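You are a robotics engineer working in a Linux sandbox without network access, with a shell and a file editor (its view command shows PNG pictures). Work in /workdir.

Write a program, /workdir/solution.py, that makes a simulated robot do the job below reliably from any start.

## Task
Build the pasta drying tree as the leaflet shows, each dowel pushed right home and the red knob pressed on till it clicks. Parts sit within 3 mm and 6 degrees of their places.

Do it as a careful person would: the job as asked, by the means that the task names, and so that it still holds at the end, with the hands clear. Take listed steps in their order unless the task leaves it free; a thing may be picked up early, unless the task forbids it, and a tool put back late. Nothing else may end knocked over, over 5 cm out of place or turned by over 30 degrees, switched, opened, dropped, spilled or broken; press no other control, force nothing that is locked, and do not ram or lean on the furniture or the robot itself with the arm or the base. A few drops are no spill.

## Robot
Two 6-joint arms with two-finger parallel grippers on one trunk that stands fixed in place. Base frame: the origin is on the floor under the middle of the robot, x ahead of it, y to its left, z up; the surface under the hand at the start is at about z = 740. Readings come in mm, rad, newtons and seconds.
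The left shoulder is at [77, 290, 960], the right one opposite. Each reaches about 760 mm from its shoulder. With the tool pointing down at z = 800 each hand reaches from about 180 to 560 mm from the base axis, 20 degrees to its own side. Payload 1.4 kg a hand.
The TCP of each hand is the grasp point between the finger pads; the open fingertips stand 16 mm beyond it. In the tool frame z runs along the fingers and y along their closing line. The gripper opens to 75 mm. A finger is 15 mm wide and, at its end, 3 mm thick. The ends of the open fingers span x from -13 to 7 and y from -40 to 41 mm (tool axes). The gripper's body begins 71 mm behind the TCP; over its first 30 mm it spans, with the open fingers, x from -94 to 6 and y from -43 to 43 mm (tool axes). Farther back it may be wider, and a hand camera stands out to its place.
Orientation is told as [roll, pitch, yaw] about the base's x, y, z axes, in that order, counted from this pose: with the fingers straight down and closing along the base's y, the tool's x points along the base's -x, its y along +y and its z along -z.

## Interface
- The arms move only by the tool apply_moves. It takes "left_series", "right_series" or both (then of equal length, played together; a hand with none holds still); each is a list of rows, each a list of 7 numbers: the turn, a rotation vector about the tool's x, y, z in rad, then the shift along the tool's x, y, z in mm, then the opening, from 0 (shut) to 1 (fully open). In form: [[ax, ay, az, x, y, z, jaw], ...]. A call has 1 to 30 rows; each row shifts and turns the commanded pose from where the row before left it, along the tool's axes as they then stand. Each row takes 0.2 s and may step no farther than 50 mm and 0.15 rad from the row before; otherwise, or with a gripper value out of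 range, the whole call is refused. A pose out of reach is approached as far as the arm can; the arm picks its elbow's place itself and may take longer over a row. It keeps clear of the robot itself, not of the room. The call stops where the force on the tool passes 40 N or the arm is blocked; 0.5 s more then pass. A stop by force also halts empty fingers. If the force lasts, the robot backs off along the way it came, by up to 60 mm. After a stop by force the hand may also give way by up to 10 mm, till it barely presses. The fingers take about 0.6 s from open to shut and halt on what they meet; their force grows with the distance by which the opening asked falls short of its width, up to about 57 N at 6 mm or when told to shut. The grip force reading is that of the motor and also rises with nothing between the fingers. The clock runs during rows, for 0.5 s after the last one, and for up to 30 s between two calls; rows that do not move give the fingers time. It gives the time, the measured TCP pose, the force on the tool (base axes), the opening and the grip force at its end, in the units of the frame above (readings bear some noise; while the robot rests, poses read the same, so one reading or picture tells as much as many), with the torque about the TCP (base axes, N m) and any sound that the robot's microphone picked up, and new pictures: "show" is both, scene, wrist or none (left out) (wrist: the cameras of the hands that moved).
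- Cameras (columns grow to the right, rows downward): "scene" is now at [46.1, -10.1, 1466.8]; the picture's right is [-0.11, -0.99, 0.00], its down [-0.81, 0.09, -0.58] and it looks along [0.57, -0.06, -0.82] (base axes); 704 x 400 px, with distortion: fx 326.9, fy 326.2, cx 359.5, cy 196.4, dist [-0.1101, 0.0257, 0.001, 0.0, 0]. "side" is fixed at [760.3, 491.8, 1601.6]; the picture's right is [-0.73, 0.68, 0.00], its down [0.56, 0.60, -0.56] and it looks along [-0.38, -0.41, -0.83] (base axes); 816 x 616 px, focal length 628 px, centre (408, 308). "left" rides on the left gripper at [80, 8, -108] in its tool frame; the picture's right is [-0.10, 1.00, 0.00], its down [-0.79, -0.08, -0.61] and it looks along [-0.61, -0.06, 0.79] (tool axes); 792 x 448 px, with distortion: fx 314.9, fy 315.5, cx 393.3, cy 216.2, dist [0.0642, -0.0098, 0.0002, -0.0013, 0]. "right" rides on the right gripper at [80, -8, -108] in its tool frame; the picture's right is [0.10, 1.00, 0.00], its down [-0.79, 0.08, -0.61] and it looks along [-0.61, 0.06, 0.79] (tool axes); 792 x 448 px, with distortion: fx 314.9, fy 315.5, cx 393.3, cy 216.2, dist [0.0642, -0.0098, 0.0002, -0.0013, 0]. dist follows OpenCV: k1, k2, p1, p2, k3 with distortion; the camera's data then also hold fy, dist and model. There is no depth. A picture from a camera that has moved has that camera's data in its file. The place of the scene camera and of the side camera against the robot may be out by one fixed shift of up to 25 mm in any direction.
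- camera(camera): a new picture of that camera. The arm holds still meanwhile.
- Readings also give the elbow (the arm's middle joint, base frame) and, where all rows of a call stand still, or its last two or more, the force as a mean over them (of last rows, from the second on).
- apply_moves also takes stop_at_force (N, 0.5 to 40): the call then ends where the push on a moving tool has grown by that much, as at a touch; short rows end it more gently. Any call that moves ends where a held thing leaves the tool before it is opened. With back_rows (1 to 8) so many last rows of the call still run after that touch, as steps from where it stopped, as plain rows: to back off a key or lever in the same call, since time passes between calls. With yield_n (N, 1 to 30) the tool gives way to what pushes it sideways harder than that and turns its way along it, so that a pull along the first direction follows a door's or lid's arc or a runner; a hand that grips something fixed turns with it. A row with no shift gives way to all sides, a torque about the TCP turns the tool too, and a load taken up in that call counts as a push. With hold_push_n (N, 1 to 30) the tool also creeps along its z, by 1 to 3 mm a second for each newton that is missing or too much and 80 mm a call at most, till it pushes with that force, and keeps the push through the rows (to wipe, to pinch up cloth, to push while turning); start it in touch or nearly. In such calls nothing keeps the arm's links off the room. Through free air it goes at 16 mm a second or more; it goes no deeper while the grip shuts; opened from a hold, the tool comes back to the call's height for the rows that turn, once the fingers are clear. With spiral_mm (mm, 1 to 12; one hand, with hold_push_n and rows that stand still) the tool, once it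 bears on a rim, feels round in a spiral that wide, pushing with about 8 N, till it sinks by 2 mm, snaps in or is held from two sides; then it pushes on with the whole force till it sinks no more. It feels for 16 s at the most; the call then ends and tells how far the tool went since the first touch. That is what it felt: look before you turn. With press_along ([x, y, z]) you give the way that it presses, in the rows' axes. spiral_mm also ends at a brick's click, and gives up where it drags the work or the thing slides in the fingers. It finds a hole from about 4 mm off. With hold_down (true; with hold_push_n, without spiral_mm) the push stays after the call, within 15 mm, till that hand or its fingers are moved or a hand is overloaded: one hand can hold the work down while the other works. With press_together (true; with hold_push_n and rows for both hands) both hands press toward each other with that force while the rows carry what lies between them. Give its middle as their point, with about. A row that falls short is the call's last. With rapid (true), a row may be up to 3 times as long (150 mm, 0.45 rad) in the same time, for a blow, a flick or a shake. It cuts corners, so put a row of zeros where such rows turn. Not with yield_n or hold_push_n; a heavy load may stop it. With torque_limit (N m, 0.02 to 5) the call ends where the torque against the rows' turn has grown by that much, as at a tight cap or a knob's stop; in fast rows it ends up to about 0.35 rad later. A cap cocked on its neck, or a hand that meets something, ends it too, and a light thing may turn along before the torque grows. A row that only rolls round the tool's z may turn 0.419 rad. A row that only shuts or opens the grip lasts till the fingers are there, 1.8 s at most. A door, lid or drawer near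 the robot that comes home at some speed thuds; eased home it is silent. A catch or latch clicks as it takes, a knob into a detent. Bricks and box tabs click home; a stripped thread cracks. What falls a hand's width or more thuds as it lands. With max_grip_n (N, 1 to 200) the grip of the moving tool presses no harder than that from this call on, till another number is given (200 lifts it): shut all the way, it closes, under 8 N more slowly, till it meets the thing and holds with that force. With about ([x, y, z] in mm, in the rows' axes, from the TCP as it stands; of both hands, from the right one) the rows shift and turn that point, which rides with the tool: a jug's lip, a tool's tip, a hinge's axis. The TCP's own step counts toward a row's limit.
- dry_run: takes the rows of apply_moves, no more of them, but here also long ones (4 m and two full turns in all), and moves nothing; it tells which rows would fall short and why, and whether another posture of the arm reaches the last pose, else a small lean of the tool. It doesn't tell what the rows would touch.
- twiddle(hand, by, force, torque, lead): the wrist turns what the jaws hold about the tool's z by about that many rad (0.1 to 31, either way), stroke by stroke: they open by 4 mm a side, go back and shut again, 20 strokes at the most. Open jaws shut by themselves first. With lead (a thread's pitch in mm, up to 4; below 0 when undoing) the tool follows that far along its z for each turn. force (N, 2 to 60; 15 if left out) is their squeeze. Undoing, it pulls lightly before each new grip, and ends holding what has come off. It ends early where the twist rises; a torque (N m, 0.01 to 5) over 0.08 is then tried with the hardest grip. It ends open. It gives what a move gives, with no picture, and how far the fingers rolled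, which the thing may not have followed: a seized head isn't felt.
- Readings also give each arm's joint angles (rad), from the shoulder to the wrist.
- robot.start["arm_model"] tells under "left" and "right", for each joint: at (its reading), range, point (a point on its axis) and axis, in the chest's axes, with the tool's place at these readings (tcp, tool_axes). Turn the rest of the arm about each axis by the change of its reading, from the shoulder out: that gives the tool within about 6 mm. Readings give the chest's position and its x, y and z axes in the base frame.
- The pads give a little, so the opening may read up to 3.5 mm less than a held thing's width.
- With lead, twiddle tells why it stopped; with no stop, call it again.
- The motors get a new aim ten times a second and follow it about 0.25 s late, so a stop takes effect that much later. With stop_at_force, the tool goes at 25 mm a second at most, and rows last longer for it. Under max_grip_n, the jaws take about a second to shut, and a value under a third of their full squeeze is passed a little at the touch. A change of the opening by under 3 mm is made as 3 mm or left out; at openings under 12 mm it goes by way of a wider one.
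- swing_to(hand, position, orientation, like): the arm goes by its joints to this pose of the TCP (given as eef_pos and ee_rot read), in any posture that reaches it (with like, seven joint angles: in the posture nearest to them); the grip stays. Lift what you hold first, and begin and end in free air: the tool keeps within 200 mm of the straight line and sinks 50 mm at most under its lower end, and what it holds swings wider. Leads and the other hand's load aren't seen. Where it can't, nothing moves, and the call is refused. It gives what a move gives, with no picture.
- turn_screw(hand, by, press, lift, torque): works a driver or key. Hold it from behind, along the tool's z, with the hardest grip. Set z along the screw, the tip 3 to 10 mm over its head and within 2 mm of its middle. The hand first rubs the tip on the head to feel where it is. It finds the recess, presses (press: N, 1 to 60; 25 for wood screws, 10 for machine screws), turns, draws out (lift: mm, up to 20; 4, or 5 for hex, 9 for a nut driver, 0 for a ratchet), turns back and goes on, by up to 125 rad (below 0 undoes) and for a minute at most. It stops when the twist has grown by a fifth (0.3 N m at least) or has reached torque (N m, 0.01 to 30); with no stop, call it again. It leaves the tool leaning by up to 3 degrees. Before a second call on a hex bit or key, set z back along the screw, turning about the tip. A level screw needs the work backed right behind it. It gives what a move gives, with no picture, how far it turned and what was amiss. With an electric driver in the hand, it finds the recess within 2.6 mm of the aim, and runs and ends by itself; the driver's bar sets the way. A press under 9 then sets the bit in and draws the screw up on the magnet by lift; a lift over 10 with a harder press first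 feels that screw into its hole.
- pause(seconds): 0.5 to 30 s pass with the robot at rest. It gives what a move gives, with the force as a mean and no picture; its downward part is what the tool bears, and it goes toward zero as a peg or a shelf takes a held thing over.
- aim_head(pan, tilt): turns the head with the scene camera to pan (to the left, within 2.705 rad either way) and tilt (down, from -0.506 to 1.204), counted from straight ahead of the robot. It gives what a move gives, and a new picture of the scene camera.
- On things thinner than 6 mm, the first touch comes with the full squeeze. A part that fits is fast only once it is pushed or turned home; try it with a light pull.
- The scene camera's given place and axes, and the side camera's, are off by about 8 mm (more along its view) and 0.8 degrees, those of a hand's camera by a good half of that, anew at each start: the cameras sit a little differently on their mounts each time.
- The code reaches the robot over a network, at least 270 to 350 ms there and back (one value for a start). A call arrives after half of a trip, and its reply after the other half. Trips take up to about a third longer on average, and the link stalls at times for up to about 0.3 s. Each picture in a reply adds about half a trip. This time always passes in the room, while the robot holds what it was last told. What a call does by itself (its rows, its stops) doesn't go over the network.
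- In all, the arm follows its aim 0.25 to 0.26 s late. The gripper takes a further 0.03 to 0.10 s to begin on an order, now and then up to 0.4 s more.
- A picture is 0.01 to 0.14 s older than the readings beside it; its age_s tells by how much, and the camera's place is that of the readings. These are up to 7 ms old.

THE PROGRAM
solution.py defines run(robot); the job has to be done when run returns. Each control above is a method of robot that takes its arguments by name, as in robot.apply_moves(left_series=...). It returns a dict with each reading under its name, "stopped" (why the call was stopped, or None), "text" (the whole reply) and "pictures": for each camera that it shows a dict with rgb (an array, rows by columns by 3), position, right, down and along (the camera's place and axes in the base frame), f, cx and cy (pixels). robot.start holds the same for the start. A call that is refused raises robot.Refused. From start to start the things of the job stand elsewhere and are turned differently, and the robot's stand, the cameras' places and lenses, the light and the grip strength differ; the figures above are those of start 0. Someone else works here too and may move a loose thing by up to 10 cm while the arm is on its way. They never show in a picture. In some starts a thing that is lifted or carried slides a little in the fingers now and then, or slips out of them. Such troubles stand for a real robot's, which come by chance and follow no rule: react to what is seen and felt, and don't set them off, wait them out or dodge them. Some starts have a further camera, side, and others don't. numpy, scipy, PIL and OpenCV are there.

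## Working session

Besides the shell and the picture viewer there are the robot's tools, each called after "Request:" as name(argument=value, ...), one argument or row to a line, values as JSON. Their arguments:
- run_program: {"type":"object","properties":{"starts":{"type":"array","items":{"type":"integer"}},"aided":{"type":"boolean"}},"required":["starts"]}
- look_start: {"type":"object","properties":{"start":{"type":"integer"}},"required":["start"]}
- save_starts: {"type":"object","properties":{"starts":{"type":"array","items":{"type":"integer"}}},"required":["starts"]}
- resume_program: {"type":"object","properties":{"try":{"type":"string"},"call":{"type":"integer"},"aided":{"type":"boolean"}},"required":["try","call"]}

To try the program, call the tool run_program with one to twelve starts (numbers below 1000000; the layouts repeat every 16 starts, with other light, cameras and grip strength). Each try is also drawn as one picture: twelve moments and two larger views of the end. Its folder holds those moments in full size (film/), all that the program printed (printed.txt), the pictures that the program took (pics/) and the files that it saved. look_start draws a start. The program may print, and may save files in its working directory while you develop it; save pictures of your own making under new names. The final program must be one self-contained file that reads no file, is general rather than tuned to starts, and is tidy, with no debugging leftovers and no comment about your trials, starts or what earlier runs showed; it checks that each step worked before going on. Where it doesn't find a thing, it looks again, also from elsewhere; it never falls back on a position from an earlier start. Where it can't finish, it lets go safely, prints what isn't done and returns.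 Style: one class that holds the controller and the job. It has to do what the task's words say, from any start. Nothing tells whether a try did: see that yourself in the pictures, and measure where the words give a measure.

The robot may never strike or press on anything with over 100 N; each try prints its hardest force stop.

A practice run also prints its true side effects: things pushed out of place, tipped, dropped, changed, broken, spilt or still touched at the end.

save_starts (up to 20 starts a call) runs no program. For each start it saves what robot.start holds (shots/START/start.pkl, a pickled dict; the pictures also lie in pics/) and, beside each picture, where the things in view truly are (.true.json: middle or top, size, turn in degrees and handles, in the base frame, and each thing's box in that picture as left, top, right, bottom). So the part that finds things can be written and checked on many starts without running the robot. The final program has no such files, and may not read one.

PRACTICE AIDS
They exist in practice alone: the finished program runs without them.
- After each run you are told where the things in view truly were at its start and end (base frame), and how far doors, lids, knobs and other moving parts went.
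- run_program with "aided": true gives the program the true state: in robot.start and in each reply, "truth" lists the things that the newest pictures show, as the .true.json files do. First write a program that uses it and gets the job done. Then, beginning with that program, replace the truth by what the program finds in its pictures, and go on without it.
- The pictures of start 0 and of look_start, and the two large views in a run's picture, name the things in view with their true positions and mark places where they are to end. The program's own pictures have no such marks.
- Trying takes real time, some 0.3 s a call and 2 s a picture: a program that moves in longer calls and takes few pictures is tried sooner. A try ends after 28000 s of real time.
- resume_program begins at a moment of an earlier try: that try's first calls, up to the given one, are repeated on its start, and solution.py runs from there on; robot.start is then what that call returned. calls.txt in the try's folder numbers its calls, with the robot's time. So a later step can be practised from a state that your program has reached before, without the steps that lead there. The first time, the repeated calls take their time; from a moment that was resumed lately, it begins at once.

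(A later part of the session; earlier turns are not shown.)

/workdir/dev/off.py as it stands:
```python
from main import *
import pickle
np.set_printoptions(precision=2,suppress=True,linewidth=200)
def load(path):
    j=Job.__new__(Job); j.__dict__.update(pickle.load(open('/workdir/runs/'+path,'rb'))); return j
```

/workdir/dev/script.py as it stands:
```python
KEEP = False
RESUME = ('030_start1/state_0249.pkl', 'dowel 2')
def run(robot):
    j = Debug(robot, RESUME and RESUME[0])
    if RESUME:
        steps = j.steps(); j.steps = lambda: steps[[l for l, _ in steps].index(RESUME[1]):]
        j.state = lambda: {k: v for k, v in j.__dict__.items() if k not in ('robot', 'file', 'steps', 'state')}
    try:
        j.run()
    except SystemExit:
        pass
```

```bash
cd /workdir/dev; cat src/80* src/85* src/90*; cat debug.py script_run.py
```

```text
    # ------------------------------------------------------------------------------------------ joining

    def miss(self, name, base, place):
        """How a part lies off a place on its base, along and about the axes of that place."""
        return twist_of(inverse(self.pose(base) @ place) @ self.pose(name))

    def is_home(self, name, base):
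        miss = self.miss(name, base, self.seats[name])
        return length(miss[:2]) < 2.5 and -5 < miss[2] < 2.2 and length(miss[3:5]) < 4 * DEGREE

    def line_up(self, hand, name, base, place, tolerance):
        """Steers a held part to a place on its base, by what both hands' cameras see.

        Every try has the same run-up, so that the joints' friction repeats itself and can be trimmed away.
        """
        ends = self.posture(hand, self.holding(hand, self.pose(base) @ place @ shift(z=(0, 10))))
        run_up = np.copysign(np.maximum(np.abs(ends[1] - ends[0]), 0.016), ends[1] - ends[0])
        for attempt in range(7):
            goal = self.posture(hand, self.holding(hand, self.pose(base) @ place))
            start = goal + self.trim[hand] - JOINT_FRICTION * np.sign(run_up) + run_up
            self.send({hand: np.vstack([self.paced(hand, start[None], 15), start - np.outer((0, 0.5, 1), run_up)])})
            self.trim[hand] = self.trim[hand] + np.clip(goal - self.joints[hand], -0.03, 0.03) / (attempt + 1.2)
            self.loosen(name, spread(0.2, 0.1))
            self.confirm([name, base], *HANDS)
            if length(self.miss(name, base, place) * (1, 1, 0.15, 20, 20, 20)) < tolerance * (1 + attempt / 10):
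                break

    def feel(self, name, base):
        """Looks at a part that is being pushed, when it and its base may have given way. Gives how far it is from home."""
        if base not in self.load(HOLDER):
            self.jog('foot', 0.5, 0.3)
        for hand in self.taken:
            self.loosen(f'{hand} hand', spread(1.5, 0.7))
            self.loosen(self.taken[hand].name, spread(0.5, 0.5))
        self.confirm([name, base], *HANDS)
        return self.miss(name, base, self.seats[name])[2]

    def enter(self, hand, name, join):
        """Gets the end of a held part into its joint. If it stops on the rim, it backs off and aims a little aside."""
        seat = self.seats[name]
        for aside in ((0, 0), (0, 0), (0.7, 0), (-0.7, 0), (0, 0.7), (0, -0.7)):
            self.line_up(hand, name, join.base, shift(z=join.high) @ seat @ shift(*aside, join.depth + 6), join.play)
            axis = (self.pose(join.base) @ seat)[:3, 2]
            way = self.miss(name, join.base, seat)[2] - join.depth + 6
            for step in (way, 6):
                self.advance(hand, -step * axis)
                if self.feel(name, join.base) < join.depth - 3:
                    return
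            self.advance(hand, (way + 10) * axis)
        raise RuntimeError(f'the {KINDS[name].label} does not go in')

    def press(self, hand, name, join, force):
        """Pushes a part home with a growing force; a hand that holds the base pushes back. Gives the force it took."""
        rest = self.pose(join.base)
        home, left = rest @ self.seats[name], self.miss(name, join.base, self.seats[name])[2]
        forces = {each: -home[:3, 2] if each == hand else home[:3, 2] for each in self.taken}

        def postures(height):
            return {each: self.posture(each, self.holding(each, home @ shift(z=height) if each == hand else rest)) for each in forces}

        while left > 1.0 and force <= STRONGEST_PUSH:
            self.lean(postures(max(left - 14, -3)), home[:3, 3], {each: force * way for each, way in forces.items()})
            before, left = left, self.feel(name, join.base)
            force += 0.0 if before - left > 5 or left <= 1.0 else 2.0 if before - left > 1.5 else 3.0
        pressed, firm = postures(-2), min(STRONGEST_PUSH, max(join.firm, force + 4))
        self.hang(name, join.base)
        self.lean(pressed, home[:3, 3], {each: firm * way for each, way in forces.items()})
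        self.relax()
        return force

    def mount(self, name, join, costs=0.0, hands=HANDS, force=0.0):
        """Fetches a part and puts it on; one that is on but not home is only pushed again. Gives the force it took."""
        base = join.base
        seats = self.pose(base) @ join.seats
        if self.parents.get(name) == base and name in self.things():
            plan = self.plan(name, (self.pose(base) @ self.seats[name])[None], away=np.zeros(3), hands=hands)
            if plan is None:
                raise RuntimeError(f'there is no grip on the {KINDS[name].label}')
            self.take_hold(name, Box(**{**vars(plan), 'twin': frame()}))
            self.hang(name, f'{plan.hand} hand')
        else:
            plan = self.fetch(name, seats, costs=costs, away=(join.depth + 35) * seats[0, :3, 2], hands=hands)
            self.seats[name] = join.seats[plan.goal]
            self.travel(plan.hand, self.posture(plan.hand, self.holding(plan.hand, seats[plan.goal] @ shift(z=join.depth + 35))))
        hand, seat = plan.hand, self.seats[name]
        if OTHER[hand] not in self.taken:
            self.watch(OTHER[hand], carry(self.pose(base) @ seat, join.depth * Z), 190, 0.7, [name, base], join.depth + 45)
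        self.check_load(hand, *HANDS)
        if self.miss(name, base, seat)[2] > join.depth:
            self.enter(hand, name, join)
        force = self.press(hand, name, join, force)
        self.loosen(name, spread(1.0, 1.0))
        self.let_go(hand)
        self.confirm([name, base], *HANDS)
        if not self.is_home(name, base):
            raise RuntimeError(f'the {KINDS[name].label} is not home')
        self.pin(name, base, seat, (0.3, 0.3, 0.6), (0.6, 0.6, 1.5))
        return force

    # ------------------------------------------------------------------------------------------ the dowels

    def turn_tree(self, hole):
        """Turns the tree, stroke by stroke, till a hole faces the pushing hand, and takes hold of the post behind it."""
        for _ in range(8):
            now = self.pose('drilled')
            turn = wrapped(PUSH_HEADING - heading((now @ MOUTHS[hole])[:3, 2]))
            faces, back = abs(turn) < 9 * DEGREE, self.site - now[:2, 3]
            stroke = 0.0 if faces else np.clip(1.05 * turn, -52 * DEGREE, 52 * DEGREE)
            goal = shift(*back * min(1.0, 8 / max(length(back), 1e-3))) @ now @ spin(Z, stroke)
            if HOLDER not in self.taken:
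                plan = self.plan('drilled', goal[None], away=np.zeros(3), hands=[HOLDER], grips=steadying_grips([hole] if faces else range(8)))
                if plan is None:
                    raise RuntimeError('there is no grip on the tree')
                self.take_hold('drilled', plan)
                self.uproot('drilled', f'{HOLDER} hand')
                self.check_load(HOLDER, HOLDER)
                if faces:
                    return
            self.slide(HOLDER, self.holding(HOLDER, goal))
            self.relax()
            for name in ('plain', 'foot'):
                self.loosen(name, spread(0.2, (0.3, 0.3, 1.5)))
            self.release_tree()
        raise RuntimeError('the tree does not turn')

    def release_tree(self):
        now = self.pose('foot')
        self.ground('foot', shift(*now[:2, 3], TABLE) @ spin(Z, heading(now[:3, 0])))
        self.let_go(HOLDER)
        self.confirm(['drilled'], HOLDER)

    def pushing_costs(self, seats, grips):
        """For each seat and grip: how far the pusher's joints give, and how much the two arms' aims would clash."""
        joints = self.posture(PUSHER, seats[:, None] @ grips.poses)
        costs, reached = np.full(joints.shape[:-1], np.inf), leeway(joints) > 0
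        joints, point, force = joints[reached], seats[0, :3, 3], STRONGEST_PUSH * seats[0, :3, 2]
        leads = {PUSHER: self.lead(PUSHER, joints, point, -force), HOLDER: self.lead(HOLDER, self.joints[HOLDER], point, force)}
        gaps = [gap_to_balls(hand_balls(arm_at(PUSHER, joints + share * leads[PUSHER]).tool, grips.opening * (share == 0)),
                             hand_balls(arm_at(HOLDER, self.joints[HOLDER] + share * leads[HOLDER]).tool, self.gap[HOLDER]))
                for share in np.linspace(0, 1, 9)]
        costs[reached] = (6 * np.abs(leads[PUSHER]).max(-1) + np.clip(-5 - np.min(gaps, 0), 0, None) / 6 + np.clip(25 - gaps[0], 0, None) / 6
                          + 10 * np.clip(-0.1 - leeway(joints + leads[PUSHER]), 0, None))
        return costs

    def add_dowel(self, hole):
        if self.lost.intersection(['foot', *DOWELS]):
            self.survey()
        spare = [name for name in DOWELS if name in self.things() and self.parents[name] is None]
        if self.filled.get(hole) not in self.things() or self.filled[hole] in spare:
            if not spare:
                raise RuntimeError('no dowel is to be seen')
            self.filled[hole] = min(spare, key=lambda name: length(carry(self.pose(name), DOWEL.middle) - SHOULDER[PUSHER]))
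            self.make_sure(self.filled[hole])
        self.turn_tree(hole)
        join = DOWEL_JOINS[hole]
        costs = self.pushing_costs(self.pose('drilled') @ join.seats, GRIPS[DOWELS[0]])
        self.dowel_force = self.mount(self.filled[hole], join, costs, [PUSHER], max(6.0, self.dowel_force - 2))
        if hole == len(DOWELS) - 1:
            self.release_tree()

    # ------------------------------------------------------------------------------------------ the steps

    def choose_site(self):
        """Picks where the tree is to stand: handy for both arms, clear of the fixed things, with few parts in the way."""
        self.make_sure('foot')
        sites = np.column_stack(mesh(np.arange(360, 451, 10), np.arange(-140, 11, 10))).astype(float)
        middles = np.array([[[*site, TABLE, 0]] for site in sites])
        layout = self.layout()
        fixed = {name: pose for name, pose in layout.items() if name in ('rack', 'leaflet', *DOWELS)}
        costs = length((sites - BEST_SITE) / (30, 45)) ** 2 + np.clip(SITE_RADIUS - self.clearance(middles, fixed), 0, None) / 3
        for name, distance in KEEP_OFF.items():
            costs += 0.4 * (length(sites - layout[name][:2, 3]) < distance)
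        self.site = sites[np.argmin(costs)]

    def lay_foot(self):
        """Clears the site and lays the foot bar on it."""
        for name in ('cross', *POSTS, 'knob'):
            if name not in self.things():
                self.make_sure(name)
        self.choose_site()
        for name, distance in KEEP_OFF.items():
            onward = partial(self.plan, name, shift(*self.site, TABLE + HEIGHTS[name]) @ SPINS, hands=[HOLDER] if name == 'knob' else HANDS)
            if length(self.pose(name)[:2, 3] - self.site) < distance or not onward():
                self.put_aside(name, onward)
        turns = np.arange(0, 360, 10) * DEGREE
        goals = shift(*self.site, TABLE) @ spin(Z, turns)
        if self.clearance(place_balls(goals, FOOT.balls), self.layout('foot')).max() < 20:
            self.put_aside('cross')
        room = self.clearance(place_balls(goals, FOOT.balls), self.layout('foot'))
        costs = np.where(room > 15, np.clip(50 - room, 0, None) / 25 + 0.5 * np.cos(turns - PUSH_HEADING) ** 2, np.inf)
        plan = self.fetch('foot', goals, costs=costs[:, None])
        self.set_down(plan.hand, goals[plan.goal])

    def add_part(self, name):
        self.make_sure('foot')
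        costs = 0.0
        if name == 'drilled':
            holes = self.pose('plain') @ JOINS[name].seats @ MOUTHS[0]
            costs = 0.3 * np.abs(wrapped(heading(holes[:, :3, 2]) - PUSH_HEADING))[:, None]
        self.mount(name, JOINS[name], costs)

    def steps(self):
        steps = [('finding the parts', self.get_ready), ('the foot bar', self.lay_foot)]
        steps += [(f'the {KINDS[name].label}', partial(self.add_part, name)) for name in ('cross', *POSTS)]
        steps += [(f'dowel {hole + 1}', partial(self.add_dowel, hole)) for hole in range(8)]
        return steps + [('the knob', partial(self.add_part, 'knob'))]

    def run(self):
        steps = self.steps()
        for number, (label, step) in enumerate(steps):
            if not self.attempt(label, step):
                print('Not done: ' + ', '.join(label for label, _ in steps[number:]) + '.')
                break
        for hand in HANDS:
            self.park(hand)

    def attempt(self, label, step):
        step()
        return True

def run(robot):
    Job(robot).run()

import pickle, time, traceback
np.set_printoptions(precision=2, suppress=True, linewidth=200)
TRUE = {'pegged foot bar': 'foot', 'cross bar': 'cross', 'plain post': 'plain', 'drilled post': 'drilled', 'top knob': 'knob'}


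class Spy:
    def __init__(s, robot, job):
        s.robot, s.job, s.start, s.calls, s.Refused, s.pics = robot, job, robot.start, 0, robot.Refused, []
        s.truth, s.clock = robot.start.get('truth'), 0

    def __getattr__(s, name):
        def call(**k):
            r = getattr(s.robot, name)(**k)
            s.calls += 1
            s.clock = r.get('clock', s.clock)
            if r.get('truth'):
                s.truth = r['truth']
            for cam, p in r.get('pictures', {}).items():
                s.pics.append((s.calls, cam))
                if False:
                    pickle.dump(dict(picture=p, truth=r.get('truth'), state=s.job.state()), open(f'pic_{s.job.base + s.calls:04d}_{cam}.pkl', 'wb'))
            if r.get('stopped') or any(w in r.get('text', '').lower() for w in ('sound', 'click', 'thud', 'heard', 'short')):
                s.job.note('TEXT', [l for l in r['text'].split('\n') if not l.startswith(('left_', 'right_', 'chest', 'head', 'clock', 'left joints', 'right joints'))])
            return r
        return call


class Debug(Job):
    def __init__(s, robot, path=None):
        s.file, s.base = open('notes.txt', 'w'), 0
        if path:
            s.robot = Spy(robot, s); s.restore('/workdir/runs/' + path)
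        else:
            super().__init__(Spy(robot, s))

    def state(s):
        return {k: v for k, v in s.__dict__.items() if k not in ('robot', 'file')}

    def checkpoint(s, tag):
        if not hasattr(s, 'aim'): return
        state = s.state(); state['base'] = s.base + s.robot.calls
        pickle.dump(state, open(f'state_{state["base"]:04d}.pkl', 'wb'))
        s.note('CHECKPOINT', tag)

    def restore(s, path):
        s.__dict__.update(pickle.load(open(path, 'rb')))

    def note(s, *a):
        print(f'[{s.base + s.robot.calls} {s.robot.clock:.0f}s]', *a, file=s.file, flush=True)

    def support(s, name, sights):
        v = s.sup[name] = super().support(name, sights)
        return v

    def see(s, views, names=None):
        t = time.time(); s.sup = {}
        n = s.base + s.robot.calls; s.count = s.count + 1 if s.__dict__.get('seen_at') == n else 1; s.seen_at = n
        packed = [{**vars(v), 'tone': None, 'image': cv2.imencode('.png', np.clip(v.image + 0.5, 0, 255).astype(np.uint8), [16, 1])[1]} for v in views]
        pickle.dump(dict(state=s.state(), views=packed, names=names, truth=s.robot.truth), open(f'see_{n:04d}_{s.count}.pkl', 'wb'))
        seen = super().see(views, names)
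        s.note('see', ''.join(v.camera[0] for v in views), ' '.join(f'{n.replace("dowel ", "d")}={100*v:.0f}' for n, v in sorted(s.sup.items())),
               'MISSED' * (not all(seen.values())), *[n.replace('dowel ', 'd') for n in seen if not seen[n]], f'{time.time() - t:.1f}s')
        return seen

    def miss(s, name, base, place):
        m = super().miss(name, base, place)
        if name in DOWELS:
            R = (s.pose(base) @ place)[:3, :3]; U = np.c_[Z, np.cross(R[:, 2], Z), R[:, 2]].T @ R
        else:
            U = np.eye(3)
        text = f'miss {name} {(U @ m[:3]).round(1)} {np.degrees(U @ m[3:]).round(1)}'
        if text != s.__dict__.get('said'):
            s.note(text); s.said = text
        return m

    def attempt(s, label, step):
        s.note('STEP', label); s.checkpoint(label); t = time.time()
        try:
            ok = super().attempt(label, step)
        except Exception:
            s.note(traceback.format_exc()); print(traceback.format_exc()[-500:]); raise SystemExit
        s.note('DONE', label, ok, f'{time.time() - t:.0f}s real')
        return ok

    def take_hold(s, name, plan):
        g = plan.grip
        d = f'p{np.degrees(np.arcsin(-g[2,2])):.0f}@{g[2,3]:.0f}' if name in DOWELS else f'p{np.degrees(np.arccos(-g[2,2])):.0f} {g[:3,3].round()}'
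        s.note('GRIP', name, plan.hand, d, f'cost {plan.cost:.1f}')
        super().take_hold(name, plan)
        s.note('gap', s.gap[plan.hand])

    def lean(s, postures, point, forces):
        super().lean(postures, point, forces)
        if any(length(f) for f in forces.values()):
            s.note('lean', ' '.join(f'{h} {length(f):.0f} felt {s.force[h] @ unit(f + 1e-9):.0f} err {np.abs(s.aim[h] - s.joints[h]).max():.2f}' for h, f in forces.items()))

    def feel(s, name, base):
        z = super().feel(name, base)
        s.note('true', s.depth(name, base))
        return z

    def depth(s, name, base):
        T = s.robot.truth or []
        post = [t for t in T if t['name'] == 'drilled post']
        if name in DOWELS and post:
            mine = carry(s.pose(name), DOWEL.middle)
            d = min((t for t in T if t['name'] == 'dowel'), key=lambda t: length(t['centre'] - mine), default=None)
            return d and f"r {length((np.array(d['centre']) - post[0]['centre'])[:2]):.1f} tilt {d['tilt']} post {post[0]['centre']} {post[0]['tilt']}"
        return s.true(name, base)

    def true(s, name, base='foot'):
        T = {TRUE.get(t['name']): t for t in s.robot.truth or []}
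        if name in T and base in T:
            return f"{np.array(T[name]['centre']) - T[base]['centre']} z{T[name]['foot_top_z']} yaw{T[name]['yaw'] - T[base]['yaw']} tilt{T[name]['tilt']}"

    def errors(s):
        out = []
        for t in s.robot.truth or []:
            name = TRUE.get(t['name'])
            if name in s.things():
                P = s.pose(name); c = carry(P, np.array([0, 0, t['size'][2] / 2]))
                out.append(f"{name} {c - t['centre']} {wrapped(np.degrees(heading(P[:3, 0])) - t['yaw'], 360 if name == 'drilled' else 180):.1f} tilt{t['tilt']}")
        s.note('errors', ' | '.join(out))


exec(open('/workdir/dev/script.py').read())
KEEP = False
RESUME = None
def run(robot):
    j = Debug(robot, RESUME and RESUME[0])
    if RESUME:
        steps = j.steps(); j.steps = lambda: steps[[l for l, _ in steps].index(RESUME[1]):]
        j.state = lambda: {k: v for k, v in j.__dict__.items() if k not in ('robot', 'file', 'steps', 'state')}
    try:
        j.run()
    except SystemExit:
        pass
```

```bash
cd /workdir/runs; for d in $(ls -d [0-9]*); do echo "$d $(stat -c %w $d | cut -c12-19) $(stat -c %y $d | cut -c12-19) $(tail -1 $d/calls.txt 2>/dev/null | cut -c1-50)"; done; nproc; free -g; ls 031_start1 | head -30; tail -5 031_start1/calls.txt | cut -c1-200
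```

```text
002_start1 17:37:02 17:37:03 
003_start12 17:37:43 17:37:51 2 2.5 s camera
004_start12 17:38:21 17:38:40 16 16.4 s aim_head
005_start12 17:39:28 17:40:09 39 48.1 s camera
006_start0 17:45:14 17:46:08 31 81.0 s apply_moves
006_start10 17:45:13 17:46:12 31 88.9 s apply_moves
006_start2 17:45:14 17:46:13 31 94.5 s apply_moves
006_start7 17:45:13 17:46:15 31 99.1 s apply_moves
007_start4 17:51:21 17:52:47 79 138.9 s apply_moves
008_start7 18:11:32 18:12:22 24 62.5 s camera
009_start7 18:14:23 18:17:27 101 209.1 s camera
010_start7 18:18:40 18:19:37 153 67.0 s dry_run
011_start7 18:20:40 18:25:58 176 318.6 s camera
012_start7 18:44:28 18:48:49 157 276.0 s camera
013_start7 18:49:16 18:52:52 228 388.0 s camera
014_start7 18:54:31 18:58:25 240 411.8 s camera
015_start7 18:59:38 19:03:41 274 458.6 s camera
016_start7 19:04:21 19:10:35 307 501.2 s camera
017_start7 19:11:33 19:18:50 303 511.1 s camera
018_start7 19:20:20 19:27:23 340 554.8 s apply_moves
019_start7 19:29:20 19:33:34 290 488.1 s apply_moves
020_start7 19:34:40 19:48:58 453 700.5 s camera
021_start7 19:49:31 19:59:57 366 641.3 s camera
022_start7 20:01:06 20:12:22 364 638.6 s apply_moves
023_start7 20:17:03 20:22:17 298 490.8 s apply_moves
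024_start7 20:27:55 20:28:56 127 52.4 s dry_run
025_start1 20:44:00 20:48:52 147 210.3 s apply_moves
026_start1 20:50:04 20:50:32 10 33.6 s apply_moves
027_start1 21:00:50 21:02:54 51 103.4 s camera
028_start1 21:04:51 21:09:37 134 227.9 s camera
029_start1 21:10:12 21:21:05 261 427.0 s camera
030_start1 21:22:54 21:33:39 301 511.5 s camera
031_start1 21:34:54 21:44:04 312 532.3 s camera
2
               total        used        free      shared  buff/cache   available
Mem:               3           0           3           0           0           3
Swap:              0           0           0
calls.txt
film
film.png
notes.txt
pics
printed.txt
see_0251_1.pkl
see_0256_1.pkl
see_0260_1.pkl
see_0262_1.pkl
see_0267_1.pkl
see_0269_1.pkl
see_0271_1.pkl
see_0277_1.pkl
see_0281_1.pkl
see_0284_1.pkl
see_0287_1.pkl
see_0290_1.pkl
see_0293_1.pkl
see_0296_1.pkl
see_0299_1.pkl
see_0305_1.pkl
see_0307_1.pkl
see_0312_1.pkl
see_0312_2.pkl
solution.py
state_0249.pkl
state_0305.pkl
308 526.9 s apply_moves
309 528.3 s apply_moves
310 529.8 s apply_moves
311 531.9 s apply_moves
312 532.3 s camera
```

```bash
cd /workdir/dev; cat fake.py fk.sh; cat replay.py; grep -h "TEXT" ../runs/*/notes.txt | sed -E 's/^\[[^]]*\]//' | sed -E 's/[0-9]+(\.[0-9]+)?/N/g' | sort | uniq -c | sort -rn | head -20 | cut -c1-400
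```

```text
"""planning-only simulation with perfect knowledge"""
import sys,time,traceback
from off import *
from lay import truth
TRUE = {'pegged foot bar': 'foot', 'cross bar': 'cross', 'plain post': 'plain', 'drilled post': 'drilled', 'top knob': 'knob','dowel rest':'rack'}
class Fake(Job):
    def __init__(s,n,seed=None):
        start=pickle.load(open(f'/workdir/shots/{n}/start.pkl','rb'))
        super().__init__(Box(start=start)); s.n=n; s.log=[]; s.rng=np.random.default_rng(seed or 0); s.seed=seed
        k=0; T=truth(n)
        for t in T:
            name=TRUE.get(t['name']); P=shift(*t['centre'][:2],TABLE)@spin(Z,t['yaw']*DEGREE)
            if t['name']=='dowel': name=DOWELS[k]; k+=1; P=P@shift(-95,0,21)@LAID
            if name: s.put(name,None,P,spread(1,1)); s.lost.discard(name)
        x0=min(t['centre'][0] for t in T)-60; s.table=ConvexHull([(x0,-600),(x0,600),(x0+700,600),(x0+700,-600)]).equations
        R=s.pose('rack'); s.put('leaflet',None,shift(R[0,3]+215,R[1,3]-30,TABLE),spread(1,1)); s.lost.discard('leaflet')
        if seed:
            for h in HANDS: s.values[h+' arm']=s.rng.normal(0,1.5*DEGREE,6)
    def scene_view(s,start):
        v=view_of('scene',start['pictures']['scene']); s.values['neck']=v.given; return v
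    def get_ready(s):
        for h in HANDS: s.park(h)
    def send(s,ways,**o):
        for h,w in ways.items():
            s.aim[h]=w[-1]; s.joints[h]=w[-1]-s.trim[h]
            s.gap[h]=s.jaw[h] if h not in s.taken or s.jaw[h]>0 else s.taken[h].plan.width-1
        return {'text':''}
    def nudge(s,h,p,t=0): s.slide(h,p)
    def confirm(s,*a): pass
    def loosen(s,*a): pass
    def pin(s,*a): pass
    def is_home(s,*a): return True
    def ground(s,name,pose): s.uproot(name,None); s.values[name]=pose
    def survey(s): pass
    def inspect(s,name): s.unchecked.discard(name)
    def watch(s,*a,**k):
        ok=super().watch(*a,**k)
        if not ok: s.log.append('NOWATCH')
        return ok
    def enter(s,hand,name,join): s.slide(hand,s.holding(hand,s.pose(join.base)@s.seats[name]@shift(z=join.depth-4)))
    def press(s,hand,name,join,force=0):
        s.slide(hand,s.holding(hand,s.pose(join.base)@s.seats[name])); s.joints[hand]=s.posture(hand,s.holding(hand,s.pose(join.base)@s.seats[name])); return 10
    def take_hold(s,name,plan):
        g=plan.grip; 
        if name in DOWELS: d=f'p{np.degrees(np.arcsin(-g[2,2])):.0f}@{g[2,3]:.0f}'
        else: d=f'p{np.degrees(np.arccos(-g[2,2])):.0f}'
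        s.log.append(f'{name.replace("dowel ","d")}:{plan.hand[0]}{d}c{plan.cost:.1f}' if not (name=='drilled' and s.parents[name]) else f'T{d}')
        super().take_hold(name,plan)
    def tow(s,name):
        P=s.pose(name); s.log.append('TOW '+name); super().tow(name); s.lost.discard(name)
        s.values[name]=shift(-60,0,0)@P@spin(Z,-0.6)
    def attempt(s,label,step):
        try: step(); return True
        except RuntimeError as e:
            s.log.append(f'FAIL {label}: {e}'); s.tb=traceback.format_exc(); return False
if __name__=='__main__':
    for n in map(int,sys.argv[1:]):
        t=time.time(); j=Fake(n%16,n//16); 
        try: j.run()
        except Exception: j.log.append(traceback.format_exc()[-100:].replace('\n',' '))
        print(n,j.site,f'{time.time()-t:.0f}s',' '.join(j.log),flush=True)
#!/bin/bash
export OMP_NUM_THREADS=1 OPENBLAS_NUM_THREADS=1
echo "$@" | tr ' ' '\n' | xargs -P2 -n1 timeout 280 python3 fake.py | grep -v '^Not done' | sort -n
"""replay.py RUN CALL[_k] ... : redoes a look with the present code and draws it to /tmp/m.png"""
import sys,glob,time
from off import *
class Re(Job):
    def fit(s,sights):
        super().fit(sights); s.drawn+= [x for x in sights if hasattr(x,'hits')] 
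    def support(s,name,sights):
        v=s.sup[name]=super().support(name,sights); s.first.setdefault(name,[Box(view=x.view,pixels=x.line.pixels,hits=x.hits) for x in sights]); s.final[name]=[Box(view=x.view,pixels=x.line.pixels,hits=x.hits) for x in sights]; return v
def unpack(v):
    v=Box(**v); v.image=cv2.imdecode(v.image,1).astype(np.float32)
    red,_,blue=np.moveaxis(np.log(v.image+15),-1,0); v.tone=red-blue+0.5*np.minimum(blue,4.3); return v
def get(run,call):
    call=str(call); n,k=(call.split('_')+['1'])[:2]
    d=pickle.load(open(glob.glob(f'/workdir/runs/{run}*/see_{int(n):04d}_{k}.pkl')[0],'rb'))
    j=Re.__new__(Re); j.__dict__.update(d['state']); j.sup={}; j.drawn=[]; j.first={}; j.final={}
    return j,[unpack(v) for v in d['views']],d['names'],d['truth']
def draw(j,views,z=2):
    out=[]
    for view in views:
        im=cv2.resize(np.clip(view.image,0,255).astype(np.uint8),None,fx=z,fy=z,interpolation=cv2.INTER_CUBIC)
        for xs in j.final.values():
            for x in xs:
                if x.view is view:
                    for p,hit in zip(x.pixels,x.hits):
                        cv2.circle(im,tuple(int(v) for v in np.round(((p+0.5)*z-0.5)*16)),14,(0,255,0) if hit else (255,0,255),-1,cv2.LINE_AA,4)
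        out.append(im if view.camera=='scene' else im[::-1,::-1])
    return out
def show(ims,cols=2,width=1740):
    w=width//cols; h=int(w*448/792); W=np.zeros((h*((len(ims)+cols-1)//cols),w*cols,3),np.uint8)
    for k,im in enumerate(ims): W[h*(k//cols):h*(k//cols+1),w*(k%cols):w*(k%cols+1)]=cv2.resize(np.ascontiguousarray(im),(w,h),interpolation=cv2.INTER_AREA)
    cv2.imwrite('/tmp/m.png',W[...,::-1])
def misses(j):
    return ' | '.join(f"{n} {j.miss(n,(JOINS[n].base if n in JOINS else 'drilled'),j.seats[n])[:3].round(1)}" for n in j.seats if n in j.things())
if __name__=='__main__':
    ims=[]
    for call in sys.argv[2:]:
        j,views,names,truth=get(sys.argv[1],call); t=time.time()
        seen=j.see(views,names)
        print(call,f'{time.time()-t:.1f}s',' '.join(f'{n.replace("dowel ","d")}={100*v:.0f}' for n,v in sorted(j.sup.items())))
        ims+=draw(j,views)
    show(ims,2 if len(ims)>1 else 1,1740 if len(ims)>1 else 1400)
     11  TEXT ['right hand out of reach, approached as far as the arm can: row N (row N: the arm would meet the other arm; short by N mm and N rad)']
      2  TEXT ["left joints allow a turn about the tool's z of: [N, -N]", "right joints allow a turn about the tool's z of: [N, -N]", 'stops so far: N', 'stopped in row N (left hand): the arm was blocked; the commanded pose is now the measured one']
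      1  TEXT ['heard: thud']
      1  TEXT ["right hand out of reach, approached as far as the arm can: row N (row N: the arm would meet the robot's body; short by N mm and N rad)", "right joints allow a turn about the tool's z of: [N, N]"]
      1  TEXT ["left joints allow a turn about the tool's z of: [N, -N]", "right joints allow a turn about the tool's z of: [N, -N]", 'stops so far: N', 'stopped in row N (left hand): the arm was blocked (arm near the other arm); the commanded pose is now the measured one']
```

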